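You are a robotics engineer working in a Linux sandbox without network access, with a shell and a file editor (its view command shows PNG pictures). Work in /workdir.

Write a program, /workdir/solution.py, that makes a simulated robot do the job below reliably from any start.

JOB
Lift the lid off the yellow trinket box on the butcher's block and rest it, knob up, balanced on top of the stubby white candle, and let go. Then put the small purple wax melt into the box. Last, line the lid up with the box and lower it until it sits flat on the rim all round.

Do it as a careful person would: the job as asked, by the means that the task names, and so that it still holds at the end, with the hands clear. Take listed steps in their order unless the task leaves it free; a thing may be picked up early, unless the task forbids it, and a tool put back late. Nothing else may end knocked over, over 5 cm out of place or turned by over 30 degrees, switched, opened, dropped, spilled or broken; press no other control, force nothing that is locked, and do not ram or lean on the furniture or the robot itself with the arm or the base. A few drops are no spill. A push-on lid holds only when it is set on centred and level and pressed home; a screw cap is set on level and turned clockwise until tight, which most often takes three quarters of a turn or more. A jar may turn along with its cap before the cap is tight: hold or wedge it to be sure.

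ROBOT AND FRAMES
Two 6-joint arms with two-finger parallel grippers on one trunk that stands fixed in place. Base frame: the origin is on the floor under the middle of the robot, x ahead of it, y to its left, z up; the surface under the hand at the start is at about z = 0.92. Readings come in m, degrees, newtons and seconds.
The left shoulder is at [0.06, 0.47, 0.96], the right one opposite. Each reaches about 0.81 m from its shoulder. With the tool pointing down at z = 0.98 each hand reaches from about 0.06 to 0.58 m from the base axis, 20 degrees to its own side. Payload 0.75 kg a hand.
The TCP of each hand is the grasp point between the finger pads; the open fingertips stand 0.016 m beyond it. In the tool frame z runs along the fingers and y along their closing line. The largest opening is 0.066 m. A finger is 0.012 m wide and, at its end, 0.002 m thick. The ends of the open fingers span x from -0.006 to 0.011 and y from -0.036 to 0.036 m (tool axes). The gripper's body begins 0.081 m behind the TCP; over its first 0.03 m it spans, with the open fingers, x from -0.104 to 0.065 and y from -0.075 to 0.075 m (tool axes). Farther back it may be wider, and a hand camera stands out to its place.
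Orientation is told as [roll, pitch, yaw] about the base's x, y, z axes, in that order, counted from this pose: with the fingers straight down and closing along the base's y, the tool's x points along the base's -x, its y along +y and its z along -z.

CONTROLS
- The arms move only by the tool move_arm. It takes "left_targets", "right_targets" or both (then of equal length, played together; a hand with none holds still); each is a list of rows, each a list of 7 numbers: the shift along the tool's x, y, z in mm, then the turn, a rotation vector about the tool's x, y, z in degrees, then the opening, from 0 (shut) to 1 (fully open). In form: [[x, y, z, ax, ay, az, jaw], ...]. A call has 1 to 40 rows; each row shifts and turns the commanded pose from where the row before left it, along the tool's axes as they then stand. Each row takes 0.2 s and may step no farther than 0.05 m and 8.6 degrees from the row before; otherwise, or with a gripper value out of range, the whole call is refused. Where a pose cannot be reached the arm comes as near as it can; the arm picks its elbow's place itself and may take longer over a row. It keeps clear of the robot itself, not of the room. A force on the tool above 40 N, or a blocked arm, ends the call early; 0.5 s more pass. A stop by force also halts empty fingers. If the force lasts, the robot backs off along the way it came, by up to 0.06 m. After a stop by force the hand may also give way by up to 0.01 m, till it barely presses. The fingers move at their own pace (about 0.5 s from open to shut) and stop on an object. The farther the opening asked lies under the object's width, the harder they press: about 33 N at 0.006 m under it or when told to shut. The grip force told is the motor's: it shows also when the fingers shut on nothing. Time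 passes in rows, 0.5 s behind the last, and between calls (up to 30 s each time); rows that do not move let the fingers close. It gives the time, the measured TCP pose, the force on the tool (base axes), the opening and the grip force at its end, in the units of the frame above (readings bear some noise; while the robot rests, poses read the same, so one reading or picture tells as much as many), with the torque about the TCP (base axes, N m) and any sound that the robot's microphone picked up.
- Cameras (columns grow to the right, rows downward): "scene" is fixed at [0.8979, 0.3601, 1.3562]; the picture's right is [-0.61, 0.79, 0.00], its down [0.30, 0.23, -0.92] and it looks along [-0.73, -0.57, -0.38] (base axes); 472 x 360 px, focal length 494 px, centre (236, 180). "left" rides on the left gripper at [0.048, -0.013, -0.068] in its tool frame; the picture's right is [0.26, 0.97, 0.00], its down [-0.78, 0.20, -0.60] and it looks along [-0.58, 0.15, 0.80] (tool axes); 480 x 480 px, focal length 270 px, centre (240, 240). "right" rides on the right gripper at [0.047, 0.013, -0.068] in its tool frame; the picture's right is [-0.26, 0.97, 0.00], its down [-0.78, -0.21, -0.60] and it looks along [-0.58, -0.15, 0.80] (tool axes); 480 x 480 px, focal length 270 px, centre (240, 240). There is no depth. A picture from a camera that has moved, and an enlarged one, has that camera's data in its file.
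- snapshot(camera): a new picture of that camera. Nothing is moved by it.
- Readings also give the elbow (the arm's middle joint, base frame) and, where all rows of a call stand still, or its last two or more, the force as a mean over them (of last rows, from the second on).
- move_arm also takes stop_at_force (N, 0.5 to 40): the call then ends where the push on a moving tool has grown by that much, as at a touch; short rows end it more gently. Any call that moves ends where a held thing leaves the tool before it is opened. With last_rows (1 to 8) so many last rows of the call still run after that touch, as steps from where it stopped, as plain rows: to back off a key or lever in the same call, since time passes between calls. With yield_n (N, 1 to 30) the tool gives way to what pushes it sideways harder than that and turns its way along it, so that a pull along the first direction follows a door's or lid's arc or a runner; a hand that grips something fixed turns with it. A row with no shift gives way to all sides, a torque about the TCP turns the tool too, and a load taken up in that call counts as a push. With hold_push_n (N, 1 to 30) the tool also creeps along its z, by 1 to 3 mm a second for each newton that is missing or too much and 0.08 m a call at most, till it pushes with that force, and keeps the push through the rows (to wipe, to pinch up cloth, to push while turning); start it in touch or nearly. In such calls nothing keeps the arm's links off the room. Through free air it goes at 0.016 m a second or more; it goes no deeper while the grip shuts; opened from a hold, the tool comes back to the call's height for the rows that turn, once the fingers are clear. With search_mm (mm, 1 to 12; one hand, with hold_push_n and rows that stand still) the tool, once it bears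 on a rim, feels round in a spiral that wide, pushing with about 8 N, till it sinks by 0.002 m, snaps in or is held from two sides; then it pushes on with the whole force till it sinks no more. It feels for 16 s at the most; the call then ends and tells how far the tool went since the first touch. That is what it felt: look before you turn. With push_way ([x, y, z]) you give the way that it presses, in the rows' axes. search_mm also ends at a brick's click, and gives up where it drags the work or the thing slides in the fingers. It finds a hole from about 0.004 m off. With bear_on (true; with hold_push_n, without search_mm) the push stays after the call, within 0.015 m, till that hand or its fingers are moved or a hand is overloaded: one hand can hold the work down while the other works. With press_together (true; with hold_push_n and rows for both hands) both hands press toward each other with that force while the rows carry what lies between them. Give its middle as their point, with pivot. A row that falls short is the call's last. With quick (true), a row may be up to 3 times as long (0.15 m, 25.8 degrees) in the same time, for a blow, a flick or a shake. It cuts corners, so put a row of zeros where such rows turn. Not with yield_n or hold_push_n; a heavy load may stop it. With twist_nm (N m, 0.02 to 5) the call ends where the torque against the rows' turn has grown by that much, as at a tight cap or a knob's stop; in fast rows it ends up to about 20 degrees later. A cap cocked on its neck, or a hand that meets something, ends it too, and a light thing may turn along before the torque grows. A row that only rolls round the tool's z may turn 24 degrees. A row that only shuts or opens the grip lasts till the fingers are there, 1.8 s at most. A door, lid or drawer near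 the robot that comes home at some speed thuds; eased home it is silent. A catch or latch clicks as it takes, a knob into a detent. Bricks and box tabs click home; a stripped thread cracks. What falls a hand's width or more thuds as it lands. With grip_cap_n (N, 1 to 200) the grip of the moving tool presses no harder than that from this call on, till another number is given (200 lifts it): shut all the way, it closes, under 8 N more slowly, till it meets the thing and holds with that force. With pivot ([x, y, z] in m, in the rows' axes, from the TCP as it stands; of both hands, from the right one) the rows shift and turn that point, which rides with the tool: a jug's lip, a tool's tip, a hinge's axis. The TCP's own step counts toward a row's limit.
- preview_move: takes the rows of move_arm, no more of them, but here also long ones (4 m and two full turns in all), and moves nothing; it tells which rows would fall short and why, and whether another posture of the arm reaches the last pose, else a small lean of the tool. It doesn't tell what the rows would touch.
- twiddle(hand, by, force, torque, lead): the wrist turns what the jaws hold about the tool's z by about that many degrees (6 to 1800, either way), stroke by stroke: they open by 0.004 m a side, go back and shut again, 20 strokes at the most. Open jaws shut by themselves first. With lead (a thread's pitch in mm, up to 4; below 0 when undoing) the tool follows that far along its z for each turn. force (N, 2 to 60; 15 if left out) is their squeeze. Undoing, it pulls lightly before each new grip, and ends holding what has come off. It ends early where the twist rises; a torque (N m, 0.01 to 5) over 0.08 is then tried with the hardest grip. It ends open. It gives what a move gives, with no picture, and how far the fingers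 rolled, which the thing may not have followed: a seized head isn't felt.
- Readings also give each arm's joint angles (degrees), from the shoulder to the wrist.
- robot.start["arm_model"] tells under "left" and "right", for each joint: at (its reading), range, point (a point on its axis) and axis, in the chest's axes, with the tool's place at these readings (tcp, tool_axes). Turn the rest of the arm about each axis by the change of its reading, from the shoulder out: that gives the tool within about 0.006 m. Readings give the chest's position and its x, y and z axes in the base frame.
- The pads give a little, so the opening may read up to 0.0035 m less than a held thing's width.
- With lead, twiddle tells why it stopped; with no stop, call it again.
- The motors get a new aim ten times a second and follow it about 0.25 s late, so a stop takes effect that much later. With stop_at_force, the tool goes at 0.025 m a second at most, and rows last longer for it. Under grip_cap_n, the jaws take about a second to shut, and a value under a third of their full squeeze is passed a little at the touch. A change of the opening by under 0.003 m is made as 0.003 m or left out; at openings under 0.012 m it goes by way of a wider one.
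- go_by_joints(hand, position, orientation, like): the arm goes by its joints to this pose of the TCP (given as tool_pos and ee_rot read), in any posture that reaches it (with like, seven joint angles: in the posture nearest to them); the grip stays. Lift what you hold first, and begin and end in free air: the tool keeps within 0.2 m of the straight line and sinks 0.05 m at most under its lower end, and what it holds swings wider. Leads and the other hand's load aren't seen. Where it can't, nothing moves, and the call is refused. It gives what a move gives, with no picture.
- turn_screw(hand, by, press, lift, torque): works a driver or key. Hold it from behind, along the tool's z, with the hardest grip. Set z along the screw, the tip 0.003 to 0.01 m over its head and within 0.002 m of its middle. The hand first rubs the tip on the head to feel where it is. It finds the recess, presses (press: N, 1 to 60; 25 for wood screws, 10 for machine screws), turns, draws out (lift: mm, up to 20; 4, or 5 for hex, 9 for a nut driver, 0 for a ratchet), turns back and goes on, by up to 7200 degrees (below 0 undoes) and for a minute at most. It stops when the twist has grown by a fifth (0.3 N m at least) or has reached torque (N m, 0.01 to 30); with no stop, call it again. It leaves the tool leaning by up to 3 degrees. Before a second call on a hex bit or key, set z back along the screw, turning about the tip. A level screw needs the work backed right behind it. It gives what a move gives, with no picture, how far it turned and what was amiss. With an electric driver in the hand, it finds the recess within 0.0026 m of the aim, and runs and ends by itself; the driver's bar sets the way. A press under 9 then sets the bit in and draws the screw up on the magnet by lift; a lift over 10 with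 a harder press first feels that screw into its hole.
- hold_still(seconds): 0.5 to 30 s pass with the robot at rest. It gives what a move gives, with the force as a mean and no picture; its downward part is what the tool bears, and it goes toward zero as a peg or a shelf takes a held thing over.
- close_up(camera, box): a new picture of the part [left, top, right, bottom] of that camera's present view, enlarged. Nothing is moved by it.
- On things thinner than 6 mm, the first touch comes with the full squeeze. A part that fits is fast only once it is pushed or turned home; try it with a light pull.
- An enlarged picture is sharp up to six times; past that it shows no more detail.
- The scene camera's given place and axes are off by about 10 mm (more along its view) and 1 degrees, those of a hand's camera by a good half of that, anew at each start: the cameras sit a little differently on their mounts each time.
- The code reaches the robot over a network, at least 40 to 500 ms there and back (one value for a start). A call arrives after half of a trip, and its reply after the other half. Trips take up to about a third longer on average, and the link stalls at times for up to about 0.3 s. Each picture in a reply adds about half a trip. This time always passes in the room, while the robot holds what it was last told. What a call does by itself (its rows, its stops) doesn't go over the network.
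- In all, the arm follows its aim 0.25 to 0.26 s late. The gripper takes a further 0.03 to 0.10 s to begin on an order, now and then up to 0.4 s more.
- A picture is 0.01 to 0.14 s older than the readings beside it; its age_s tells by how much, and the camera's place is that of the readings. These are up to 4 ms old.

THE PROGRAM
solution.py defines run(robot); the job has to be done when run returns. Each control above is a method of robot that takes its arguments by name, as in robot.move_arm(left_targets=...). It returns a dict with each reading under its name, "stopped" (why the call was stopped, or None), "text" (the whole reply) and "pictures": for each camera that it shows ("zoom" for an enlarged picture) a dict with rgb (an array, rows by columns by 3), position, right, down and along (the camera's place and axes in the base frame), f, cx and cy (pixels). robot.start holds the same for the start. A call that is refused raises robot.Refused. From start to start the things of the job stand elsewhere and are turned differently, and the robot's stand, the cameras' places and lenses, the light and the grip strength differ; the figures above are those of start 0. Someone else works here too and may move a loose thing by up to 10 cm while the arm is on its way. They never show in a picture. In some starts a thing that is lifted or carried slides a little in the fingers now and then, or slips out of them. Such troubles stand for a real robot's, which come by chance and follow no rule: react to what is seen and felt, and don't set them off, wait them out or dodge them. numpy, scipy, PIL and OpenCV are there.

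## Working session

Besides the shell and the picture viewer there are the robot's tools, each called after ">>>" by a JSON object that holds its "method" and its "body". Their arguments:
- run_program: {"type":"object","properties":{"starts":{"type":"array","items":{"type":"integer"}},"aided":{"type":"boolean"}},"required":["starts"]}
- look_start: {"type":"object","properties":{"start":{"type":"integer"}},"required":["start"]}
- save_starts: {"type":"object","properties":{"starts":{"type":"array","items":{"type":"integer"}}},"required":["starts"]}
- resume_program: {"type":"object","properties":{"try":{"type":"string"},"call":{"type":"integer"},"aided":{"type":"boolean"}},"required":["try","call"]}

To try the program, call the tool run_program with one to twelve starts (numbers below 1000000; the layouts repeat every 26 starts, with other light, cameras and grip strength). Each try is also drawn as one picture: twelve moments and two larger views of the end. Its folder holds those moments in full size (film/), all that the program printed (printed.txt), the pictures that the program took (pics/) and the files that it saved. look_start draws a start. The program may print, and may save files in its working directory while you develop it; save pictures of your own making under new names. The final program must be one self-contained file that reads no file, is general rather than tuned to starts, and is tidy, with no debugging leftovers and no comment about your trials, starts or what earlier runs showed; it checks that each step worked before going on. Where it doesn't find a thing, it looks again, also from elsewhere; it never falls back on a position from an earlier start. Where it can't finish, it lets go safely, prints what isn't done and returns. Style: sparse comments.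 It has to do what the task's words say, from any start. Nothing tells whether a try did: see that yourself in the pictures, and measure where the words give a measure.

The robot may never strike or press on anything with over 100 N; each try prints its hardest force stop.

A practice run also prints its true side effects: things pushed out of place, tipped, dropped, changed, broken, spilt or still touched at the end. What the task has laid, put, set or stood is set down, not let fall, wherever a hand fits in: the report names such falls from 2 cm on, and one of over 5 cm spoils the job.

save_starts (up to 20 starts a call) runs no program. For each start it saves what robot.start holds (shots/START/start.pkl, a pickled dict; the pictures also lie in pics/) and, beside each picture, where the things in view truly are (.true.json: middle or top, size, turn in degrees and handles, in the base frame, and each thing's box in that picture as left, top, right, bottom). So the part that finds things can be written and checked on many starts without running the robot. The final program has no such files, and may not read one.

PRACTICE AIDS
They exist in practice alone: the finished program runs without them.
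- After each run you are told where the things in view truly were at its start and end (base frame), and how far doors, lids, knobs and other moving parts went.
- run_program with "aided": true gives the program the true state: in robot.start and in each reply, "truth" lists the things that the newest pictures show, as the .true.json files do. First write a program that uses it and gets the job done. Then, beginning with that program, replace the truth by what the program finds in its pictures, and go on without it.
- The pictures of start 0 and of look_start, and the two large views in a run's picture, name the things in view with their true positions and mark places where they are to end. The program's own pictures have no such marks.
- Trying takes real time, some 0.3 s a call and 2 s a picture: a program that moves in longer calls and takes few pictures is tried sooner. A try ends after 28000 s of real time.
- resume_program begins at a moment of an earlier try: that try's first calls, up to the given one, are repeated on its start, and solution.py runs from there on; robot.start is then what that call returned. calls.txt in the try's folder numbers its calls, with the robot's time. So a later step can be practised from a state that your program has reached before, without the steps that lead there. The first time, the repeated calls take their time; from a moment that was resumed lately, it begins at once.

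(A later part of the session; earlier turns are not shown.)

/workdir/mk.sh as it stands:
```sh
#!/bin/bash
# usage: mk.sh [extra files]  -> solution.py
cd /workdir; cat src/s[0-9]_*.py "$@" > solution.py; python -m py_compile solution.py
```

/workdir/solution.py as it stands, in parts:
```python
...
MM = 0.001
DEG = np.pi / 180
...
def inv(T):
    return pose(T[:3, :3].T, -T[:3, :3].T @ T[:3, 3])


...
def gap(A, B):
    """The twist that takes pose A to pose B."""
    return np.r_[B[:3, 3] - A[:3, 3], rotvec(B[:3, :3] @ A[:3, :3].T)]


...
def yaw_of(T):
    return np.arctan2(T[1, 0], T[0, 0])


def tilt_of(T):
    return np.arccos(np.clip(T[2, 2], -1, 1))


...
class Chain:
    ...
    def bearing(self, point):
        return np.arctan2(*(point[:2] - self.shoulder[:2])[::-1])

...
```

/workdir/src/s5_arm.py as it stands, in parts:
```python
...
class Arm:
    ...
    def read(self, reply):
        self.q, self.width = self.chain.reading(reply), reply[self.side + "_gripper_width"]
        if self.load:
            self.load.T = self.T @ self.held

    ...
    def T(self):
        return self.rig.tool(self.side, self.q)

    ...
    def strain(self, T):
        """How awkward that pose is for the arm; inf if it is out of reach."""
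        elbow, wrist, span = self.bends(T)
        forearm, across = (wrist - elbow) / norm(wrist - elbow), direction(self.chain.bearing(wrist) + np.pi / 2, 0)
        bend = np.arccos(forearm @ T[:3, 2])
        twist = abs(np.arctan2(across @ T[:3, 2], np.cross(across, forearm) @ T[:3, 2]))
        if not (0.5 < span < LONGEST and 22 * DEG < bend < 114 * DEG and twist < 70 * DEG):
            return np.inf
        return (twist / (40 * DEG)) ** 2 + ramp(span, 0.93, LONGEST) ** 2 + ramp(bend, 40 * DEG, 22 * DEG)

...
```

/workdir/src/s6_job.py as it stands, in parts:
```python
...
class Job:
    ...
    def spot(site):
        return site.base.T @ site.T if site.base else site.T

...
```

```bash
cd /workdir && cat src/s6_job.py
```

```text
# ---------------------------------------------------------------- the job

Site = namedtuple("Site", "cost base T")
Plan = namedtuple("Plan", "cost arm grip site")

HEADINGS = range(-180, 180, 15)
LEANS = range(10, 56, 5)
HOVER = 35 * MM
CRUISE = TABLE + 0.16
GOOD_FIT = 0.42
SURVEY = [(0, 0.40, 1.17, 0, 0), (14, 0.44, 1.13, 5, -45), (5, 0.52, 1.09, 25, -10),
          (-8, 0.45, 1.13, 5, 45), (0, 0.58, 1.12, 35, 0), (22, 0.47, 1.10, 42, 10)]


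@lru_cache(None)
def nest(melt, heading, lean):
    """The spot in the box at which the melt and the fingers have most room."""
    points = np.vstack([apply(melt.grip(heading * DEG, lean * DEG), finger_points(melt.release)), MELT.points])
    points = points[points[:, 2] < BOX.high + 10 * MM]
    spots = [np.array([x * MM, y * MM, BOX_FLOOR]) for x in range(-36, 37, 6) for y in range(-10, 11, 2)]
    return max(spots, key=lambda spot: min(BOX.distance(points + spot).min(), 9 * MM) - 0.02 * norm(spot))


class Job:
    def __init__(self, robot):
        self.robot, self.rig = robot, Rig(robot.start)
        self.arms = [Arm(robot, self.rig, side) for side in SIDES]
        self.box = Thing("box", [BOX], (4, 4, 0, 0, 0, 4))
        self.lid = Thing("lid", lid_parts(0), (4, 4, 4, 4, 4, 4), (31.5, 22.8, 17, 36, 36))
        self.candle = Thing("candle", [CANDLE], (4, 4, 0, 0, 0, 0))
        self.melt = Thing("wax melt", [MELT], (4, 4, 1, 0, 0, 0), (12, 3, 33.5, 54, 43))
        self.things = [self.box, self.lid, self.candle, self.melt]
        self.lenses = {name: self.view(name, picture) for name, picture in robot.start["pictures"].items()}
        self.last_seen, self.clutter = MIDDLE, None

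    def other(self, arm):
        return self.arms[arm is self.arms[0]]

    def solids(self, *apart):
        return [s for thing in self.things if thing.T is not None and thing not in apart for s in thing.solids()]

    # ---- looking

    def view(self, camera, picture):
        return View(self.rig, camera, picture, {arm.side: (arm.q, arm.width) for arm in self.arms})

    def snapshot(self, camera):
        return self.view(camera, self.robot.snapshot(camera=camera)["pictures"][camera])

    def close_up(self, camera, point, size):
        """An enlarged view of that much room round the point, if the camera has it in sight."""
        lens = self.lenses[camera]
        eye = self.rig.eye(camera, self.arms[SIDES.index(camera)].q) if camera in SIDES else lens.T
        local = apply(inv(eye), point)
        centre = local[:2] / max(local[2], 1e-3) * lens.f + lens.centre
        if not lens.inside(centre, -20):
            return []
        half = np.clip(size / 2 / local[2] * lens.f / lens.size[0], 1 / 12, 0.5) * lens.size
        centre = np.clip(centre, half, lens.size - half)
        box = np.r_[centre - half, centre + half].round().astype(int).tolist()
        return [self.view(camera, self.robot.close_up(camera=camera, box=box)["pictures"]["zoom"])]

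    def learn(self, views, widths=(6, 3, 2)):
        """Refine the calibration with these views; return those whose camera is calibrated."""
        for view in views:
            self.rig.add(view)
        self.rig.solve(widths)
        return [view for view in views if self.rig.support[view.camera] > 60]

    def survey(self):
        views = [self.lenses[side] for side in SIDES]
        for arm in self.arms:
            self.travel(arm, arm.home)
        views += self.close_up("scene", MIDDLE, 0.4)
        for arm, k in zip(self.arms, (1, -1)):
            for swing, radius, z, lean, turn in SURVEY:
                self.travel(arm, arm.outlook(swing * k, radius, z, lean, turn * k))
                views.append(self.snapshot(arm.side))
            views += self.close_up("scene", MIDDLE + [-0.05, -0.12 * k, 0], 0.35)
            self.travel(arm, arm.home)
        views = self.learn(views, (300, 100, 30, 10, 5, 3, 2, 2, 2))
        if min(self.rig.support[side] for side in SIDES) < 200:
            raise GiveUp("the hand cameras could not be calibrated on the table")
        self.clutter = clutter_map(views)
        self.find(views)

    def search(self, thing, views, levels):
        freedom = np.where(thing.freedom > MM, np.r_[[30 * MM] * 3, [20 * DEG] * 3], thing.freedom)
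        others, best = self.solids(thing), None
        for guess in candidates(thing, views, others, levels):
            fit = Fit(thing, guess, views, others, freedom, 14)
            best = fit if best is None or fit.quality > best.quality else best
            if best.quality > 0.6:
                break
        if best and best.quality > GOOD_FIT:
            thing.T = best.T

    def find(self, views):
        """Search for every thing whose place is not known, from ever new viewpoints."""
        around = [(0, 0), (0.02, -0.14), (0.02, 0.14), (-0.13, 0), (0.13, 0)]
        spots = [np.r_[centre[:2] + shift, TABLE] for centre in (self.last_seen, MIDDLE) for shift in around]
        for spot in [None] * bool(views) + spots:
            if spot is not None:
                views = views[-14:] + self.look_over(spot)
            if self.box.T is None and self.lid.T is None:
                closed = Thing("closed box", [BOX] + lid_parts(LID_SEAT / MM), (4, 4, 0, 0, 0, 4))
                self.search(closed, views, [TABLE])
                if closed.T is not None:
                    self.box.T, self.lid.T = closed.T, lifted(closed.T, LID_SEAT)
            for thing, heights in ((self.box, [0]), (self.candle, [0]), (self.melt, [0, BOX_FLOOR]),
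                                   (self.lid, [0, 20 * MM, BOX.high, CANDLE.high])):
                if thing.T is None:
                    self.search(thing, views, TABLE + np.array(heights))
            missing = [thing.name for thing in self.things if thing.T is None]
            if not missing:
                return
        raise GiveUp("cannot find the " + " or the ".join(missing))

    def look_over(self, spot):
        views = []
        for arm in self.arms:
            if not arm.load:
                self.travel(arm, self.viewpoint(arm, spot, (62, 52, 42), [self.other(arm).T]), OPENING)
            views.append(self.snapshot(arm.side))
        return self.learn(views + self.close_up("scene", spot, 0.4))

    def viewpoint(self, arm, point, slopes, busy):
        """A pose from which this hand's camera sees the point, clear of the other arm at the poses `busy`."""
        other = self.other(arm)
        taken = cKDTree(np.vstack([other.points(T) for T in busy]))
        hiders = arm_solids(other.chain, busy[-1], other.width) + [
            (solid, T) for solid, T in self.solids(other.load) if norm(T[:2, 3] - point[:2]) > 0.05]
        spots = point + np.array(corners((-30, 0, 30), (-30, 0, 30), [5])) * MM
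        best = (np.inf, arm.home)
        for distance, slope, swing in product((0.27, 0.33, 0.4, 0.5), slopes, (0, 18, -18, 36, -36)):
            heading = arm.chain.bearing(point) + swing * DEG
            eye = point - distance * direction(heading, -slope * DEG)
            T = tool_pose(eye, heading, (78 - slope) * DEG) @ standing(*-self.rig.mount[arm.side][:3, 3])
            cost = arm.strain(T) + distance / 0.08 + abs(slope - slopes[0]) / 20
            if cost < best[0] and T[2, 3] > CRUISE and taken.query(arm.points(T))[0].min() > 0.07:
                cost += 5 * (1 - visible(eye, spots, hiders, yellow).mean())
                best = min(best, (cost, T), key=lambda item: item[0])
        return best[1]

    def post_watcher(self, arm, point, goal):
        """Bring the other hand to where its camera sees this one work at that point."""
        watcher = self.other(arm)
        busy = [arm.T, lifted(goal, 0.08), goal]
        self.travel(watcher, self.viewpoint(watcher, point, (30, 38, 46), busy), OPENING)

    def check(self, arm, needed, widely=True):
        """Measure the needed things afresh; raise if one of them, or any thing in plain sight, is gone."""
        point = np.mean([thing.centre for thing in needed], axis=0)
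        views = [self.snapshot(arm.side)]
        if widely:
            views += self.learn(self.close_up(self.other(arm).side, point, 0.22) + self.close_up("scene", point, 0.26))
        lost = []
        for thing in needed + [thing for thing in self.things if thing not in needed and widely]:
            freedom = thing.freedom if widely or thing is arm.load else thing.freedom * [1, 1, 0.1, 0.1, 0.1, 0.1]
            if thing is arm.load:
                freedom = np.maximum(freedom, np.r_[[4 * MM] * 3, [6 * DEG] * 3] * [1, 1, 1, 1, 1, thing is self.lid])
            fit = Fit(thing, thing.T, views, self.solids(thing), freedom, 14 if thing is arm.load else 9)
            self.note(thing, fit, views)
            if thing in needed and fit.quality > GOOD_FIT:
                thing.T = fit.T
            elif thing in needed or (fit.quality < 0.12 and fit.cover > 25):
                lost.append(thing)
        if arm.load:
            arm.held = inv(arm.T) @ arm.load.T
        for thing in lost:
            self.forget(thing)
        if lost:
            raise Setback("not where it was expected: " + ", ".join(thing.name for thing in lost))

    def note(self, thing, fit, views):
        pass

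    def forget(self, thing):
        if all(arm.load is not thing for arm in self.arms):
            self.last_seen, thing.T = thing.centre, None

    # ---- planning

    def effort(self, arm, thing, T, width, solids):
        """What it costs to have the tool at that pose; inf if it cannot be done safely."""
        cost = arm.strain(T) + arm.strain(lifted(T, HOVER))
        if cost == np.inf:
            return cost
        palm = apply(T, PALM_SKIN)
        points = np.vstack([apply(T, finger_points(width)), palm])
        rooms = [clearance(points, [item]) for item in solids]
        rooms.append(palm[:, 2].min() - TABLE - 5 * MM)
        return cost + sum((7 * MM / room) ** 2 if room > 1.5 * MM else np.inf for room in rooms)

    def plan(self, thing, sites, solids):
        """The best arm, grip and site for moving the thing; `sites` gives those that go with a grip."""
        @lru_cache(None)
        def effort(arm, key, width):
            return self.effort(arm, thing, np.reshape(key, (4, 4)), width, solids)

        def cost(arm, T, width):
            return effort(arm, tuple(T.round(4).ravel()), width)

        picks = [(0, arm, inv(arm.held)) for arm in self.arms if arm.load]
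        for arm, lean in product(self.arms, LEANS) if not picks else ():
            grips = [thing.grip(heading * DEG, lean * DEG) for heading in HEADINGS]
            options = sorted(((cost(arm, thing.T @ grip, thing.gape) + (lean / 30) ** 2, arm, grip) for grip in grips
                              if clearance(apply(grip, PALM_SKIN), thing.solids(np.eye(4))) > 8 * MM),
                             key=lambda option: option[0])
            picks += options[:1] if thing is self.melt else options
        best = Plan(np.inf, None, None, None)
        for first, arm, grip in sorted(picks, key=lambda option: option[0]):
            for site in sites(arm, grip) if first < best.cost else ():
                if first + site.cost < best.cost:
                    total = first + site.cost + cost(arm, self.spot(site) @ grip, thing.release)
                    if total < best.cost:
                        best = Plan(total, arm, grip, site)
        return best

    @staticmethod
    def spot(site):
        return site.base.T @ site.T if site.base else site.T

    def sites_in_box(self, arm, grip):
        facing = round(np.arctan2(grip[1, 2], grip[0, 2]) / DEG)
        lean = round(np.arccos(-grip[2, 2]) / DEG)
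        toward = (arm.chain.bearing(self.box.centre) - yaw_of(self.box.T)) / DEG
        return [Site(0, self.box, standing(*nest(self.melt, heading, lean), (heading - facing) * DEG))
                for heading in HEADINGS if abs(wrap(heading - toward, 360)) < 70]

    def crowding(self, thing, T, margin, low, high):
        """How much of the thing's footprint lies over clutter between those heights."""
        local = np.array(corners(range(-90, 91, 4), range(-60, 61, 4), [0])) * MM
        local = local[thing.body.sideways(local) < margin]
        heights = sample(self.clutter, (apply(T, local)[None, :, :2] - AREA[0]) / (2 * MM))
        return ramp(heights, low, high).mean()

    def sites_on_candle(self):
        """Each turn of the lid costs by what it overhangs and by how it hinders the wax melt's way."""
        sites = []
        for yaw in np.radians(range(0, 180, 15)):
            site = Site(0, self.candle, standing(0, 0, CANDLE.high, yaw + yaw_of(self.box.T)))
            T = self.spot(site)
            cost = 40 * self.crowding(self.lid, T, 15 * MM, 0.04, 0.08)
            if not any(arm.load for arm in self.arms):
                solids = self.solids(self.lid, self.melt) + self.lid.solids(T)
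                cost += min(self.plan(self.melt, self.sites_in_box, solids).cost, 40)
            sites += [Site(cost, self.candle, site.T @ standing(0, 0, 0, turn)) for turn in (0, np.pi)]
        return sites

    def sites_on_table(self, thing):
        """Free places, first those that both arms reach well."""
        sites = []
        for x, y, yaw in product(np.arange(0.32, 0.6, 0.03), np.arange(-0.15, 0.25, 0.03), (0, np.pi / 2)):
            T = standing(x, y, TABLE, yaw)
            room = clearance(apply(T, thing.body.skin(15 * MM)), self.solids(thing))
            if room > 25 * MM and self.crowding(thing, T, 10 * MM, 0.01, 0.03) < 0.05:
                sites.append(Site(max(norm(T[:3, 3] - arm.chain.shoulder) for arm in self.arms) / 0.02, None, T))
        turns = np.radians(HEADINGS if thing is self.melt else (0, 180))
        return [site._replace(T=site.T @ standing(0, 0, 0, turn))
                for site in sorted(sites, key=lambda site: site.cost)[:12] for turn in turns]

    def choose(self, thing, base):
        """A plan to the base, else to a place on the table from which the other arm can go on."""
        solids, plan = self.solids(thing), None
        if base is self.candle:
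            sites = self.sites_on_candle()
            plan = self.plan(thing, lambda *_: sites, solids)
        elif base and thing is self.lid:
            sites = [Site(0, base, standing(0, 0, LID_SEAT, turn)) for turn in (0, np.pi)]
            plan = self.plan(thing, lambda *_: sites, solids)
        elif base:
            plan = self.plan(thing, self.sites_in_box, solids)
        if plan is None or plan.arm is None:
            sites = self.sites_on_table(thing)
            plan = self.plan(thing, lambda *_: sites, solids)
        if plan.arm is None:
            raise GiveUp(f"no safe way to move the {thing.name}")
        return plan

    # ---- handling

    def travel(self, arm, goal, width=None):
        """Up, across at a height that clears everything, and down to the goal."""
        start, solids, other = arm.T, self.solids(arm.load), self.other(arm)
        sure = arm.load and all(thing.T is not None for thing in self.things)
        lowest = TABLE if sure else CRUISE + 0.03 * bool(arm.load)
        if min(start[2, 3], goal[2, 3]) >= lowest and not sure:
            A, B = start, goal
            lowest = min(start[2, 3], goal[2, 3])
        step = 16 * MM if arm.load else 28 * MM
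        for height in lowest + np.arange(0, 0.26, 0.01):
            A, B = (lifted(T, max(0, height - T[2, 3])) for T in (start, goal))
            across = [arm.within_reach(T) for T in [A] + between(A, B, step, 5 * DEG)]
            if all(clearance(arm.points(T), solids) > 22 * MM for T in across):
                break
        if goal is not arm.home and not other.load:
            taken = cKDTree(other.points(other.T))
            if min(taken.query(arm.points(T))[0].min() for T in across + [goal]) < 0.05:
                self.travel(other, other.home)
        if norm(gap(start, across[0])) > MM:
            arm.follow(between(start, across[0], 12 * MM, 5 * DEG))
        if width is not None:
            arm.jaw = float(width / OPENING)
        down = [across[-1]] + between(across[-1], goal, 10 * MM, 5 * DEG) if norm(gap(across[-1], goal)) > MM else []
        arm.follow(across[1:] + down)

    def pick(self, arm, thing, grip):
        self.post_watcher(arm, thing.centre, thing.T @ grip)
        self.travel(arm, lifted(thing.T @ grip, HOVER), thing.gape)
        self.check(arm, [thing])
        for _ in range(3):
            goal = thing.T @ grip
            arm.lower(goal)
            self.check(arm, [thing], widely=False)
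            if norm(gap(goal, thing.T @ grip)[:2]) < 2 * MM:
                break
        arm.set_jaws(0)
        if not -6 * MM < arm.width - thing.width < 4 * MM:
            self.forget(thing)
            raise Setback(f"the fingers closed to {arm.width / MM:.0f} mm on the {thing.name}")
        arm.load, arm.held = thing, inv(arm.T) @ thing.T
        arm.held[1, 3] -= apply(arm.held, UP * thing.pinch)[1]
        arm.ease(lifted(arm.T, HOVER))

    def place(self, arm, site):
        thing = arm.load
        needed = [thing, site.base] if site.base else [thing]

        def goal(height=0.0):
            return lifted(self.spot(site), height) @ inv(arm.held)

        hover = BOX.high + 15 * MM if thing is self.melt and site.base else 25 * MM
        self.post_watcher(arm, self.spot(site)[:3, 3] + UP * hover / 2, goal())
        self.travel(arm, goal(hover))
        self.check(arm, needed)
        arm.lower(goal(8 * MM))
        self.check(arm, needed)
        arm.lower(goal(6 * MM), 1.5 * MM)
        arm.touch_down(goal())
        self.let_go(arm, hover + 15 * MM)
        self.check(arm, needed)

    def let_go(self, arm, rise):
        thing, arm.load = arm.load, None
        arm.set_jaws(thing.release)
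        arm.ease(arm.within_reach(lifted(arm.T, rise)))

    def recover(self):
        """After a setback: see what the hands hold, raise them, and find whatever has gone astray."""
        for arm in self.arms:
            arm.read(self.robot.hold_still(seconds=0.5))
            if arm.load and arm.width < arm.load.width - 7 * MM:
                thing, arm.load = arm.load, None
                self.forget(thing)
            if not arm.load and arm.jaw == 0:
                arm.set_jaws(max(arm.width + 10 * MM, self.lid.release))
            if arm.T[2, 3] < CRUISE - 0.01:
                arm.ease(lifted(arm.T, min(25 * MM, CRUISE - arm.T[2, 3])))
        if any(thing.T is None for thing in self.things):
            self.find([])

    def rests(self, thing, base):
        T = inv(base.T) @ thing.T
        if base is self.candle:
            return norm(T[:2, 3]) < 8 * MM and abs(T[2, 3] - CANDLE.high) < 3 * MM and tilt_of(T) < 3 * DEG
        if thing is self.melt:
            return BOX.sideways(T[:3, 3]) < -12 * MM and T[2, 3] < BOX_FLOOR + 8 * MM
        return (norm(T[:2, 3]) < 3.5 * MM and abs(T[2, 3] - LID_SEAT) < 2 * MM and tilt_of(T) < 1.3 * DEG
                and abs(wrap(yaw_of(T), np.pi)) < 2.5 * DEG)

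    def bring(self, thing, base):
        upset = False
        for _ in range(8):
            try:
                if upset:
                    self.recover()
                    upset = False
                holding = any(arm.load for arm in self.arms)
                if not holding and self.rests(thing, base):
                    return
                plan = self.choose(thing, base)
                if not holding:
                    self.pick(plan.arm, thing, plan.grip)
                self.place(plan.arm, plan.site)
            except Setback as setback:
                print(f"Moving the {thing.name}: {setback}.")
                upset = True
        if upset or not self.rests(thing, base):
            raise GiveUp(f"the {thing.name} would not come to rest at the {base.name}")

    def withdraw(self):
        """Set down whatever is held and take both hands away."""
        for arm in self.arms:
            if arm.load:
                self.place(arm, self.choose(arm.load, None).site)
        for arm in self.arms:
            self.travel(arm, arm.home, OPENING)


def run(robot):
    job = Job(robot)
    steps = [("rest the lid on the candle", job.lid, job.candle),
             ("put the wax melt into the box", job.melt, job.box),
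             ("close the box with its lid", job.lid, job.box)]
    try:
        job.survey()
        while steps:
            job.bring(*steps[0][1:])
            print("Done:", steps.pop(0)[0])
    except (GiveUp, Setback, robot.Refused) as reason:
        print(f"Stopping: {reason}. Not done:", "; ".join(step[0] for step in steps))
    job.withdraw()
```

```bash
cd /workdir && cat dev/util.py dev/ba.py dev/vis.py dev/t10.py; ls runs; ls runs/006_start8 runs/006_start8/pics | head -80
```

```text
import sys,pickle,glob,numpy as np,cv2
sys.path.insert(0,'/workdir/src')
np.set_printoptions(precision=2,suppress=True,linewidth=200)
def load(run):
    if not str(run).startswith('runs/'): run=glob.glob('/workdir/runs/%03d_*'%int(run))[0]
    f=open(run+'/log.pkl','rb'); out=[]
    while True:
        try: out.append(pickle.load(f))
        except EOFError: break
    return out
def mont(ims,cols,name='/workdir/v.png',size=None,labels=None):
    ims=[np.ascontiguousarray(i if i.ndim==3 else np.dstack([i]*3)) for i in ims]
    if size: ims=[cv2.resize(i,(size,int(size*i.shape[0]/i.shape[1])),interpolation=cv2.INTER_AREA) for i in ims]
    h=max(i.shape[0] for i in ims); w=max(i.shape[1] for i in ims)
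    ims=[np.pad(i,((0,h-i.shape[0]),(0,w-i.shape[1]),(0,0))) for i in ims]
    for k,i in enumerate(ims): cv2.putText(i,str(labels[k] if labels else k),(4,16),0,0.55,(0,255,0),2)
    while len(ims)%cols: ims.append(np.zeros_like(ims[0]))
    cv2.imwrite(name,np.vstack([np.hstack(ims[i:i+cols]) for i in range(0,len(ims),cols)])[:,:,::-1])
from util import *
import time
for _f in sorted(glob.glob('/workdir/src/s[0-9]_*.py')): exec(compile(open(_f).read(),_f,'exec'))
def hands_of(r): return {s:(np.radians(r[s+'_joint angles'])[JOINTS], r[s+'_gripper_width']) for s in SIDES}
def truth(L):
    T={}
    for n,k,r in L[::-1]:
        for t in r.get('truth',[]): T[t['name']]=t
    return T
def build(run,use=lambda v:True):
    L=load(run); st=L[0][2]; rig=Rig(st); h=hands_of(st); V=[]
    for n,k,r in L:
        if 'left_joint angles' in r: h=hands_of(r)
        for c,p in r['pictures'].items():
            v=View(rig,k['camera'] if c=='zoom' else c,p,h); v.zoom=c=='zoom'; v.truth=r.get('truth'); V.append(v)
    for v in V:
        if (v.zoom==(v.camera=='scene')) and use(v): rig.add(v)
    rig.solve((300,100,30,10,5,3,2,2,2))
    return rig,V,L
if __name__=='__main__':
    for run in sorted(glob.glob('runs/007_*')):
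        t=time.time(); rig,V,L=build(run)
        print(run,'%.1fs'%(time.time()-t),rig.support,'slack',np.std([v.slack for v in rig.views],0)/([MM]*3+[DEG]*3))
        for s in SIDES:
            x=rig.x[rig.part[s]]; print('  ',x[:6]/DEG,x[6:9]/MM,x[9:12]/DEG,x[12:15]/MM,x[15:18]/DEG,x[18:]/DEG)
        x=rig.x[-6:]; print('   scene',x[:3]/MM,x[3:]/DEG)
        rig.sift=rig.matcher=None
        pickle.dump((rig,V,truth(L)),open('dev/'+run[5:]+'.pkl','wb'))
def cached(s): return pickle.load(open('/workdir/dev/007_start%d.pkl'%s,'rb'))
STARTS=[0,1,5,7,10,12,15,17,18,19,24,25]
from ba import *
def draw(v,items,col=(0,255,0),im=None):
    im=v.rgb.copy() if im is None else im
    for s,T in items:
        sp,px,n=outline(v,s,T,0.0008)
        for p in px[v.inside(px)]: im[int(round(p[1])),int(round(p[0]))]=col
    return im
FLAT=np.r_[0.05,0.05,1e-5,1e-5,1e-5,0.5]; FREE=np.r_[0.05,0.05,0.05,0.3,0.3,0.3]
from vis import *
import json
class Fake:
    def __init__(s,st): s.start=st
def things(s):
    T={}
    for f in glob.glob('shots/%d/pics/*.true.json'%s):
        for t in json.load(open(f))['things']: T[t['name']]=t
    return T
def desc(job,thing,p):
    if p.arm is None: return 'NONE'
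    A,B=thing.T@p.grip,job.spot(p.site)@p.grip
    h=lambda T:(np.arctan2(T[1,2],T[0,2])-p.arm.chain.bearing(T[:3,3]))/DEG
    S=job.solids(thing)
    cl=lambda T,w:clearance(np.vstack([apply(T,finger_points(w)),apply(T,PALM_SKIN)]),S)/MM
    return '%s c%.1f L%.0f h%.0f>%.0f yaw%.0f room %.0f/%.0f%s'%(p.arm.side[0],p.cost,np.arccos(-A[2,2])/DEG,h(A),h(B),wrap(yaw_of(job.spot(p.site)),np.pi)/DEG,cl(A,thing.gape),cl(B,thing.release),'' if p.site.base else ' TABLE')
if __name__=='__main__':
  for s in range(26):
    T={**things(s+26 if s<14 else s),**things(s)}
    job=Job(Fake(pickle.load(open('shots/%d/start.pkl'%s,'rb')))); job.clutter=np.zeros((550,350),np.float32)
    try: b,c,m=[T[n]['centre'][:2] for n in('yellow trinket box','stubby candle','lavender wax melt')]
    except KeyError: print(s,'incomplete'); continue
    job.box.T=standing(*b); job.lid.T=lifted(job.box.T,LID_SEAT); job.candle.T=standing(*c); job.melt.T=standing(*m)
    t=time.time(); out=[]
    for th,base in ((job.lid,job.candle),(job.melt,job.box),(job.lid,job.box)):
        p=job.choose(th,base); out.append(desc(job,th,p)); th.T=job.spot(p.site)
    print(s,'%.1fs'%(time.time()-t),' | '.join(out),flush=True)
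003_start0
004_start8
005_start8
006_start8
007_start0
007_start1
007_start10
007_start12
007_start15
007_start17
007_start18
007_start19
007_start24
007_start25
007_start5
007_start7
008_start1
008_start12
008_start19
008_start8
009_start1
runs/006_start8:
calls.txt
film
film.png
log.pkl
pics
printed.txt
solution.py

runs/006_start8/pics:
000_left.json
000_left.png
000_right.json
000_right.png
000_scene.json
000_scene.png
002_right.json
002_right.png
012_left.json
012_left.png
021_left.json
021_left.png
022_zoom.json
022_zoom.png
023_zoom.json
023_zoom.png
024_zoom.json
024_zoom.png
025_zoom.json
025_zoom.png
028_left.json
028_left.png
029_zoom.json
029_zoom.png
037_left.json
037_left.png
038_zoom.json
038_zoom.png
039_zoom.json
039_zoom.png
049_left.json
049_left.png
050_right.json
050_right.png
051_zoom.json
051_zoom.png
052_zoom.json
052_zoom.png
053_zoom.json
053_zoom.png
054_zoom.json
054_zoom.png
055_zoom.json
055_zoom.png
056_zoom.json
056_zoom.png
066_zoom.json
066_zoom.png
071_zoom.json
071_zoom.png
076_zoom.json
076_zoom.png
```

View /workdir/start0/pics/000_scene.png

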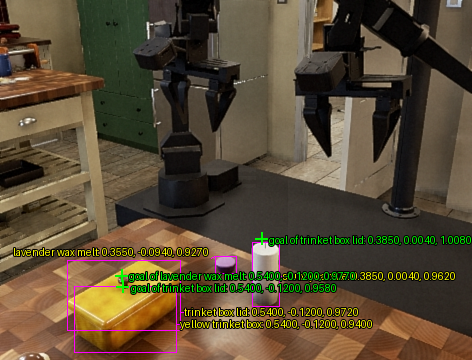

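```bash
cd /workdir && cat > src/wrap.py <<'EOF'


# ---- dev wrapper
import pickle, time, traceback
class Rec:
    def __init__(self, robot):
        self._r = robot; self.start = robot.start; self.Refused = robot.Refused; self.n = 0; self.t = 0
        self._f = open('log.pkl', 'wb'); self._put('start', {}, robot.start)
    def _put(self, name, kw, r):
        pickle.dump((name, kw, r), self._f); self._f.flush()
    def __getattr__(self, name):
        def call(**kw):
            r = getattr(self._r, name)(**kw)
            self.n += 1; self.t = r.get('time_s', self.t)
            self._put(name, kw, r)
            return r
        return call
_notes = None
_rec = None
def say(*a):
    print('[%d %.0fs]' % (getattr(_rec, 'n', 0), getattr(_rec, 't', 0)), *a, file=_notes, flush=True)
def _f(v, d=1): return '(' + ' '.join('%.*f' % (d, x) for x in v) + ')'
def _pose(T): return _f(T[:3, 3] / MM) + ' yaw %.1f tilt %.1f' % (yaw_of(T) / DEG, tilt_of(T) / DEG)
def _note(self, thing, fit, views):
    d = gap(thing.T, fit.T)
    say('   fit %-8s q %.2f cov %3.0f n%d' % (thing.name, fit.quality, fit.cover, len(views)), _pose(fit.T), 'd', _f(d[:3] / MM), _f(d[3:] / DEG), 'err', _f(fit.error[:3] / MM), _f(fit.error[3:] / DEG))
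Job.note = _note
def _trace(cls, name, after=None):
    f = getattr(cls, name)
    def g(self, *a, **k):
        t = time.process_time()
        try:
            r = f(self, *a, **k)
        except Exception as e:
            say(name, 'raised', repr(e)); raise
        say(name, '%.1fs' % (time.process_time() - t), after(self, r, *a, **k) if after else '')
        return r
    setattr(cls, name, g)
def _plan(job, p, thing, base):
    A, B = thing.T @ p.grip, job.spot(p.site) @ p.grip
    h = lambda T: (np.arctan2(T[1, 2], T[0, 2]) - p.arm.chain.bearing(T[:3, 3])) / DEG
    return '%s %s c%.1f L%.0f h%.0f>%.0f' % (thing.name, p.arm.side, p.cost, np.arccos(-A[2, 2]) / DEG, h(A), h(B)) + ' to ' + _pose(job.spot(p.site))
_trace(Job, 'choose', _plan)
_trace(Job, 'find', lambda j, r, v: '; '.join(t.name + ' ' + _pose(t.T) for t in j.things))
_trace(Job, 'recover')
_trace(Job, 'pick', lambda j, r, arm, *a: 'width %.1f' % (arm.width / MM))
_trace(Job, 'place')
_trace(Job, 'rests', lambda j, r, t, b: '%s %s' % (r, _pose(inv(b.T) @ t.T)))
_trace(Arm, 'lower', lambda a, r, goal, *_: 'off ' + _f(gap(goal, a.T)[:3] / MM) + _f(gap(goal, a.T)[3:] / DEG))
_trace(Arm, 'touch_down', lambda a, r, goal, *_: 'off ' + _f(gap(goal, a.T)[:3] / MM) + _f(gap(goal, a.T)[3:] / DEG))
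_trace(Arm, 'set_jaws', lambda a, r, w: '%s to %.0f: %.1f at ' % (a.side, w / MM, a.width / MM) + _f(a.T[:3, 3] / MM))
_run = run
def run(robot):
    global _notes, _rec
    _notes = open('notes.txt', 'w')
    _rec = Rec(robot)
    _run(_rec)
EOF
python - <<'EOF'
import re
p='/workdir/src/s5_arm.py'; s=open(p).read()
s=s.replace("bend = np.arccos(forearm @ T[:3, 2])","bend = np.arccos(np.clip(forearm @ T[:3, 2], -1, 1))")
open(p,'w').write(s)
EOF
./mk.sh src/wrap.py; wc -l solution.py
```

```text
1278 solution.py
```

>>> {"method": "run_program", "body": {"starts": [1]}}

```text
start 1: the program ran to its end; ended at 243 s after 167 calls; force stops 0; side effects: none; picture: runs/010_start1/film.png
truly, at the start (base frame, m): trinket box lid middle [0.49, -0.07, 0.972], turned 0.0 degrees; stubby candle middle [0.53, 0.193, 0.962], turned -141.0 degrees; lavender wax melt middle [0.352, -0.189, 0.927], turned 159.0 degrees; yellow trinket box middle [0.49, -0.07, 0.94], turned 0.0 degrees
truly, at the end (base frame, m): trinket box lid middle [0.49, -0.071, 0.972], turned 1.0 degrees; stubby candle middle [0.53, 0.193, 0.963], turned -141.0 degrees; yellow trinket box middle [0.488, -0.07, 0.94], turned 0.0 degrees
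Done: rest the lid on the candle
Moving the wax melt: not where it was expected: wax melt.
Moving the wax melt: not where it was expected: wax melt.
Done: put the wax melt into the box
Done: close the box with its lid
```

```bash
cd /workdir && cat runs/010_start1/notes.txt | cut -c1-200
```

```text
[31 46s] find 3.0s box (492.7 -70.1 920.0) yaw -0.1 tilt 0.0; lid (492.7 -70.1 955.0) yaw -0.1 tilt 0.0; candle (532.2 192.7 920.0) yaw 0.0 tilt 0.0; wax melt (355.2 -189.3 919.8) yaw 0.0 tilt 0.0
[31 46s] rests 0.0s False (-39.5 -262.8 35.0) yaw -0.1 tilt 0.0
[31 46s] choose 4.0s lid left c12.6 L45 h6>-60 to (532.2 192.7 1005.0) yaw -45.1 tilt 0.0
[36 65s]    fit lid      q 0.82 cov  70 n3 (492.5 -70.6 955.2) yaw 0.0 tilt 0.3 d (-0.2 -0.5 0.2) (0.3 -0.1 0.1) err (0.1 0.2 0.1) (0.2 0.2 0.3)
[36 65s]    fit box      q 0.90 cov  56 n3 (492.6 -70.7 920.0) yaw 0.1 tilt 0.0 d (-0.0 -0.6 0.0) (-0.0 -0.0 0.1) err (0.2 0.2 0.0) (0.0 0.0 0.3)
[36 65s]    fit candle   q 0.56 cov   4 n3 (531.6 193.8 920.0) yaw 0.0 tilt 0.0 d (-0.6 1.1 0.0) (0.0 0.0 0.0) err (0.2 0.7 0.0) (0.0 0.0 0.0)
[36 65s]    fit wax melt q 0.00 cov   0 n3 (355.2 -189.3 919.8) yaw 0.0 tilt 0.0 d (0.0 0.0 0.0) (0.0 0.0 0.0) err (4.0 4.0 1.0) (0.0 0.0 0.0)
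[44 77s] lower 0.0s off (0.3 0.2 -0.1)(-0.2 -0.0 0.0)
[45 77s]    fit lid      q 0.45 cov   7 n1 (492.3 -69.6 955.0) yaw -0.1 tilt 0.2 d (-0.2 1.0 -0.2) (-0.1 0.0 -0.1) err (0.7 0.4 0.3) (0.3 0.3 0.3)
[47 79s] set_jaws 0.0s left to 0: 16.7 at (487.7 -65.6 993.6)
[48 81s] pick 1.7s width 16.7
[53 89s]    fit lid      q 0.82 cov  52 n3 (530.7 193.2 1029.8) yaw -44.4 tilt 0.2 d (-0.4 -1.1 0.0) (0.0 0.2 -0.1) err (0.2 0.2 0.1) (0.2 0.1 0.2)
[53 89s]    fit candle   q 0.86 cov  45 n3 (532.1 192.9 920.0) yaw 0.0 tilt 0.0 d (-0.1 0.2 0.0) (0.0 0.0 0.0) err (0.1 0.2 0.0) (0.0 0.0 0.0)
[53 89s]    fit box      q 0.18 cov   1 n3 (493.0 -70.6 920.0) yaw 0.4 tilt 0.0 d (0.3 -0.5 0.0) (-0.0 0.0 0.5) err (1.5 2.9 0.0) (0.0 0.0 3.2)
[53 89s]    fit wax melt q 0.59 cov   6 n3 (355.1 -190.7 919.9) yaw 0.0 tilt 0.0 d (-0.1 -1.3 0.1) (0.0 0.0 0.0) err (0.9 2.4 0.8) (0.0 0.0 0.0)
[55 93s] lower 0.0s off (0.7 0.5 -0.3)(0.0 0.0 0.1)
[58 93s]    fit lid      q 0.82 cov  52 n3 (532.9 193.3 1012.6) yaw -44.9 tilt 0.0 d (0.0 -0.1 -0.1) (-0.0 0.0 0.1) err (0.1 0.2 0.1) (0.2 0.1 0.2)
[58 93s]    fit candle   q 0.92 cov  36 n3 (532.2 193.0 920.0) yaw 0.0 tilt 0.0 d (0.1 0.1 0.0) (0.0 0.0 0.0) err (0.1 0.2 0.0) (0.0 0.0 0.0)
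[58 93s]    fit box      q 0.17 cov   1 n3 (493.0 -68.9 920.0) yaw -0.3 tilt 0.0 d (0.3 1.2 -0.0) (0.0 -0.0 -0.3) err (0.6 2.5 0.0) (0.0 0.0 2.0)
[58 93s]    fit wax melt q 0.61 cov   5 n3 (355.2 -191.2 920.0) yaw 0.0 tilt 0.0 d (0.0 -1.8 0.2) (0.0 0.0 0.0) err (1.0 2.5 0.7) (0.0 0.0 0.0)
[59 96s] lower 0.0s off (0.7 -0.0 0.9)(-0.1 0.1 0.1)
[60 97s] touch_down 0.0s off (0.2 0.2 -0.2)(-0.1 -0.1 -0.1)
[62 99s] set_jaws 0.0s left to 36: 35.7 at (532.8 200.6 1044.3)
[66 101s]    fit lid      q 0.79 cov  77 n3 (532.4 193.1 1005.0) yaw -45.0 tilt 0.3 d (-0.1 0.0 0.2) (0.4 -0.0 0.1) err (0.1 0.2 0.1) (0.1 0.1 0.2)
[66 101s]    fit candle   q 0.88 cov  34 n3 (532.2 192.9 920.0) yaw 0.0 tilt 0.0 d (0.0 -0.1 0.0) (0.0 0.0 0.0) err (0.1 0.2 0.0) (0.0 0.0 0.0)
[66 101s]    fit box      q 0.81 cov  13 n3 (492.8 -73.1 920.0) yaw 0.9 tilt 0.0 d (0.2 -3.1 -0.0) (0.0 0.0 0.9) err (0.4 0.8 0.0) (0.0 0.0 1.1)
[66 101s]    fit wax melt q 0.69 cov   7 n3 (355.0 -190.8 919.9) yaw 0.0 tilt 0.0 d (-0.1 -1.4 0.1) (0.0 0.0 0.0) err (0.9 2.3 0.8) (0.0 0.0 0.0)
[66 101s] place 3.8s 
[66 101s] rests 0.0s True (0.1 0.2 85.0) yaw -45.0 tilt 0.3
[66 101s] rests 0.0s False (-137.4 -119.4 -0.2) yaw 0.1 tilt 0.0
[66 101s] choose 0.3s wax melt right c1.9 L20 h1>47 to (492.7 -64.1 924.0) yaw 44.9 tilt 0.0
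[71 111s]    fit wax melt q 0.00 cov  83 n3 (353.7 -190.7 919.7) yaw 0.0 tilt 0.0 d (-1.5 -1.4 -0.1) (0.0 0.0 0.0) err (0.8 0.9 0.6) (0.0 0.0 0.0)
[71 111s]    fit box      q 0.90 cov  44 n3 (492.8 -70.1 920.0) yaw -0.4 tilt 0.0 d (0.1 -0.0 0.0) (0.0 0.0 -0.3) err (0.2 0.3 0.0) (0.0 0.0 0.4)
[71 111s]    fit lid      q 0.00 cov   0 n3 (531.7 193.7 1005.3) yaw -45.6 tilt 0.7 d (-0.7 0.5 0.3) (0.1 -0.4 -0.6) err (2.8 3.3 2.0) (1.4 1.7 3.1)
[71 111s]    fit candle   q 0.00 cov   0 n3 (532.2 192.9 920.0) yaw 0.0 tilt 0.0 d (0.0 0.0 0.0) (0.0 0.0 0.0) err (4.0 4.0 0.0) (0.0 0.0 0.0)
[71 111s] pick raised Setback('not where it was expected: wax melt')
[80 123s] find 2.2s box (492.7 -70.1 920.0) yaw -0.1 tilt 0.0; lid (532.4 193.1 1005.0) yaw -45.0 tilt 0.3; candle (532.2 192.9 920.0) yaw 0.0 tilt 0.0; wax melt (339.1 -97.2 919.9) yaw -0.0 tilt 0.0
[80 123s] recover 2.2s 
[80 123s] rests 0.0s False (-153.5 -27.3 -0.1) yaw 0.1 tilt 0.0
[80 123s] choose 0.5s wax melt right c1.9 L20 h7>47 to (492.7 -64.1 924.0) yaw 29.9 tilt 0.0
[85 133s]    fit wax melt q 0.96 cov  81 n3 (339.1 -97.3 919.9) yaw -0.0 tilt 0.0 d (-0.1 -0.1 0.0) (0.0 0.0 0.0) err (0.1 0.1 0.1) (0.0 0.0 0.0)
[85 133s]    fit box      q 0.89 cov  24 n3 (492.9 -70.0 920.0) yaw 0.0 tilt 0.0 d (0.2 0.1 -0.0) (-0.0 -0.0 0.1) err (0.2 0.4 0.0) (0.0 0.0 0.6)
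[85 133s]    fit lid      q 0.14 cov   1 n3 (532.3 194.5 1005.5) yaw -45.6 tilt 0.1 d (-0.0 1.4 0.5) (-0.2 0.0 -0.6) err (1.6 2.1 0.3) (0.5 0.3 1.4)
[85 133s]    fit candle   q 0.35 cov   2 n3 (533.4 194.2 920.0) yaw 0.0 tilt 0.0 d (1.2 1.3 0.0) (0.0 0.0 0.0) err (1.3 1.8 0.0) (0.0 0.0 0.0)
[89 140s] lower 0.0s off (-0.8 0.6 -0.9)(0.1 -0.0 0.2)
[90 140s]    fit wax melt q 0.88 cov  22 n1 (338.8 -96.8 919.9) yaw -0.0 tilt 0.0 d (-0.3 0.5 0.0) (0.0 0.0 0.0) err (0.2 0.2 0.1) (0.0 0.0 0.0)
[92 142s] set_jaws 0.0s right to 0: 32.8 at (336.2 -99.9 938.9)
[93 144s] pick 1.5s width 32.8
[99 153s]    fit wax melt q 0.41 cov  35 n3 (493.1 -64.3 971.3) yaw 29.9 tilt 1.2 d (0.4 -0.3 0.9) (0.0 0.6 -0.0) err (0.3 0.3 0.2) (1.0 1.6 0.0)
[99 153s]    fit box      q 0.68 cov  86 n3 (492.7 -70.2 920.0) yaw -0.1 tilt 0.0 d (0.1 -0.1 -0.0) (-0.0 0.0 -0.0) err (0.1 0.2 0.0) (0.0 0.0 0.3)
[99 153s]    fit lid      q 0.07 cov   0 n3 (531.8 192.8 1005.3) yaw -45.4 tilt 0.9 d (-0.5 -0.3 0.2) (0.4 -0.4 -0.3) err (1.0 2.9 0.3) (0.3 0.3 2.4)
[99 153s]    fit candle   q 0.64 cov  10 n3 (532.2 194.1 920.0) yaw 0.0 tilt 0.0 d (-0.0 1.1 0.0) (0.0 0.0 0.0) err (0.2 0.6 0.0) (0.0 0.0 0.0)
[99 153s] place raised Setback('not where it was expected: wax melt')
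[102 159s] recover 0.0s 
[102 159s] choose 0.0s wax melt right c1.7 L20 h48>47 to (492.8 -64.2 924.0) yaw 29.9 tilt 0.0
[108 163s]    fit wax melt q 0.47 cov  34 n3 (492.5 -65.3 979.5) yaw 29.8 tilt 1.3 d (0.4 -0.7 0.7) (-0.7 1.0 0.0) err (0.3 0.3 0.2) (1.0 1.6 0.0)
[108 163s]    fit box      q 0.65 cov  86 n3 (492.8 -70.4 920.0) yaw -0.2 tilt 0.0 d (0.1 -0.2 -0.0) (-0.0 -0.0 -0.1) err (0.1 0.2 0.0) (0.0 0.0 0.3)
[108 163s]    fit lid      q 0.11 cov   1 n3 (532.8 193.3 1004.8) yaw -45.7 tilt 1.0 d (0.4 0.2 -0.2) (0.6 -0.4 -0.7) err (0.8 2.7 0.3) (0.3 0.3 2.2)
[108 163s]    fit candle   q 0.74 cov  11 n3 (532.4 193.8 920.0) yaw 0.0 tilt 0.0 d (0.2 0.9 0.0) (0.0 0.0 0.0) err (0.2 0.5 0.0) (0.0 0.0 0.0)
[114 173s] lower 0.0s off (-0.3 -0.5 1.2)(0.2 0.0 -0.1)
[117 173s]    fit wax melt q 0.52 cov  10 n3 (492.7 -64.7 933.3) yaw 29.7 tilt 1.0 d (0.2 0.1 0.1) (-0.3 1.0 0.0) err (0.4 0.4 0.2) (1.8 2.0 0.0)
[117 173s]    fit box      q 0.69 cov  69 n3 (492.8 -70.3 920.0) yaw -0.3 tilt 0.0 d (-0.0 0.1 -0.0) (-0.0 0.0 -0.0) err (0.2 0.2 0.0) (0.0 0.0 0.3)
[117 173s]    fit lid      q 0.07 cov   0 n3 (533.0 194.7 1006.2) yaw -45.5 tilt 1.3 d (0.6 1.6 1.2) (1.0 -0.2 -0.5) err (0.9 2.9 0.3) (0.4 0.3 3.0)
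[117 173s]    fit candle   q 0.66 cov   7 n3 (532.4 193.9 920.0) yaw 0.0 tilt 0.0 d (0.2 0.9 0.0) (0.0 0.0 0.0) err (0.2 0.6 0.0) (0.0 0.0 0.0)
[118 175s] lower 0.0s off (1.2 -0.1 0.4)(0.2 -0.3 -0.1)
[121 179s] touch_down 0.0s off (0.3 0.0 1.7)(0.3 -0.2 0.0)
[123 181s] set_jaws 0.0s right to 43: 42.8 at (492.0 -68.7 944.3)
[127 184s]    fit wax melt q 0.94 cov  55 n3 (491.4 -64.5 925.0) yaw 29.7 tilt 0.4 d (-1.8 -0.3 -0.7) (0.0 0.0 0.0) err (0.1 0.2 0.2) (0.0 0.0 0.0)
[127 184s]    fit box      q 0.75 cov 101 n3 (491.0 -70.5 920.0) yaw -0.1 tilt 0.0 d (-1.8 -0.2 0.0) (-0.0 -0.0 0.2) err (0.1 0.2 0.0) (0.0 0.0 0.3)
[127 184s]    fit lid      q 0.21 cov   1 n3 (532.2 193.0 1005.4) yaw -45.8 tilt 0.8 d (-0.2 -0.1 0.3) (0.5 -0.3 -0.8) err (0.6 2.3 0.4) (0.3 0.3 1.5)
[127 184s]    fit candle   q 0.77 cov  10 n3 (532.5 193.7 920.0) yaw 0.0 tilt 0.0 d (0.2 0.8 0.0) (0.0 0.0 0.0) err (0.2 0.5 0.0) (0.0 0.0 0.0)
[127 184s] place 5.0s 
[127 184s] rests 0.0s True (0.4 6.0 5.0) yaw 29.8 tilt 0.4
[127 184s] rests 0.0s False (41.0 263.7 85.0) yaw -44.9 tilt 0.3
[127 184s] choose 0.2s lid left c5.2 L45 h-60>6 to (491.0 -70.5 955.0) yaw -0.1 tilt 0.0
[133 194s]    fit lid      q 0.81 cov  77 n3 (532.8 193.0 1005.1) yaw -45.2 tilt 0.3 d (0.4 -0.2 0.0) (0.0 -0.0 -0.2) err (0.1 0.2 0.1) (0.1 0.1 0.2)
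[133 194s]    fit box      q 0.77 cov  10 n3 (491.1 -73.2 920.0) yaw 1.2 tilt 0.0 d (0.1 -2.7 -0.0) (0.0 0.0 1.3) err (0.4 0.9 0.0) (0.0 0.0 1.3)
[133 194s]    fit candle   q 0.90 cov  33 n3 (532.6 192.7 920.0) yaw 0.0 tilt 0.0 d (0.4 -0.2 0.0) (0.0 0.0 0.0) err (0.1 0.2 0.0) (0.0 0.0 0.0)
[133 194s]    fit wax melt q 0.00 cov   0 n3 (491.4 -64.5 925.0) yaw 29.7 tilt 0.4 d (0.0 0.0 0.0) (0.0 0.0 0.0) err (4.0 4.0 1.0) (0.0 0.0 0.0)
[138 202s] lower 0.0s off (-0.7 -0.3 -0.8)(-0.1 -0.1 -0.1)
[139 202s]    fit lid      q 0.64 cov   9 n1 (532.3 194.0 1005.0) yaw -45.3 tilt 0.2 d (-0.5 1.1 -0.1) (-0.1 0.0 -0.1) err (0.3 0.4 0.3) (0.4 0.3 0.3)
[141 205s] set_jaws 0.0s left to 0: 16.7 at (531.9 199.3 1042.8)
[142 207s] pick 1.6s width 16.7
[147 214s]    fit lid      q 0.88 cov  42 n3 (488.3 -70.5 982.5) yaw -0.4 tilt 1.1 d (0.2 -0.4 0.5) (0.5 -0.7 0.1) err (0.2 0.2 0.1) (0.3 0.2 0.3)
[147 214s]    fit box      q 0.94 cov  66 n3 (491.1 -70.8 920.0) yaw -0.0 tilt 0.0 d (0.1 -0.4 0.0) (-0.0 -0.0 0.0) err (0.2 0.2 0.0) (0.0 0.0 0.3)
[147 214s]    fit candle   q 0.61 cov   5 n3 (532.5 193.5 920.0) yaw 0.0 tilt 0.0 d (0.3 0.6 0.0) (0.0 0.0 0.0) err (0.2 0.6 0.0) (0.0 0.0 0.0)
[147 214s]    fit wax melt q 0.83 cov  15 n3 (491.6 -65.0 925.1) yaw 29.7 tilt 0.4 d (0.2 -0.5 0.1) (0.0 0.0 0.0) err (0.2 0.9 0.5) (0.0 0.0 0.0)
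[151 221s] lower 0.0s off (0.3 -0.3 -1.1)(0.0 0.1 -0.0)
[154 221s]    fit lid      q 0.83 cov  33 n3 (490.8 -70.6 961.9) yaw -0.6 tilt 0.6 d (-0.5 0.5 0.0) (-0.6 -0.2 -0.5) err (0.2 0.3 0.1) (0.4 0.2 0.3)
[154 221s]    fit box      q 0.90 cov  66 n3 (491.2 -70.9 920.0) yaw 0.2 tilt 0.0 d (0.2 -0.0 0.0) (-0.0 -0.0 0.3) err (0.2 0.2 0.0) (0.0 0.0 0.3)
[154 221s]    fit candle   q 0.55 cov   5 n3 (532.6 193.6 920.0) yaw 0.0 tilt 0.0 d (0.4 0.6 0.0) (0.0 0.0 0.0) err (0.2 0.7 0.0) (0.0 0.0 0.0)
[154 221s]    fit wax melt q 0.11 cov   2 n3 (491.5 -65.6 924.9) yaw 29.7 tilt 0.4 d (0.2 -1.1 -0.1) (0.0 0.0 0.0) err (0.8 2.1 0.9) (0.0 0.0 0.0)
[156 226s] lower 0.0s off (-1.1 0.3 -0.4)(0.5 0.3 0.0)
[158 228s] touch_down 0.0s off (0.7 -0.1 0.4)(-0.4 -0.4 0.2)
[160 230s] set_jaws 0.0s left to 36: 35.7 at (490.0 -67.3 992.9)
[164 232s]    fit lid      q 0.85 cov  66 n3 (492.7 -71.9 955.2) yaw 0.8 tilt 0.1 d (0.5 -0.6 -0.2) (0.5 0.4 0.4) err (0.1 0.2 0.1) (0.2 0.2 0.3)
[164 232s]    fit box      q 0.88 cov  50 n3 (491.3 -70.9 920.0) yaw 0.2 tilt 0.0 d (0.0 -0.0 0.0) (-0.0 0.0 0.0) err (0.2 0.2 0.0) (0.0 0.0 0.3)
[164 232s]    fit candle   q 0.74 cov   9 n3 (532.5 193.8 920.0) yaw 0.0 tilt 0.0 d (0.3 0.8 0.0) (0.0 0.0 0.0) err (0.2 0.6 0.0) (0.0 0.0 0.0)
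[164 232s]    fit wax melt q 0.00 cov   0 n3 (491.4 -64.5 925.0) yaw 29.7 tilt 0.4 d (0.0 0.0 0.0) (0.0 0.0 0.0) err (4.0 4.0 1.0) (0.0 0.0 0.0)
[164 232s] place 6.1s 
[164 232s] rests 0.0s True (1.4 -1.0 35.2) yaw 0.6 tilt 0.1
```

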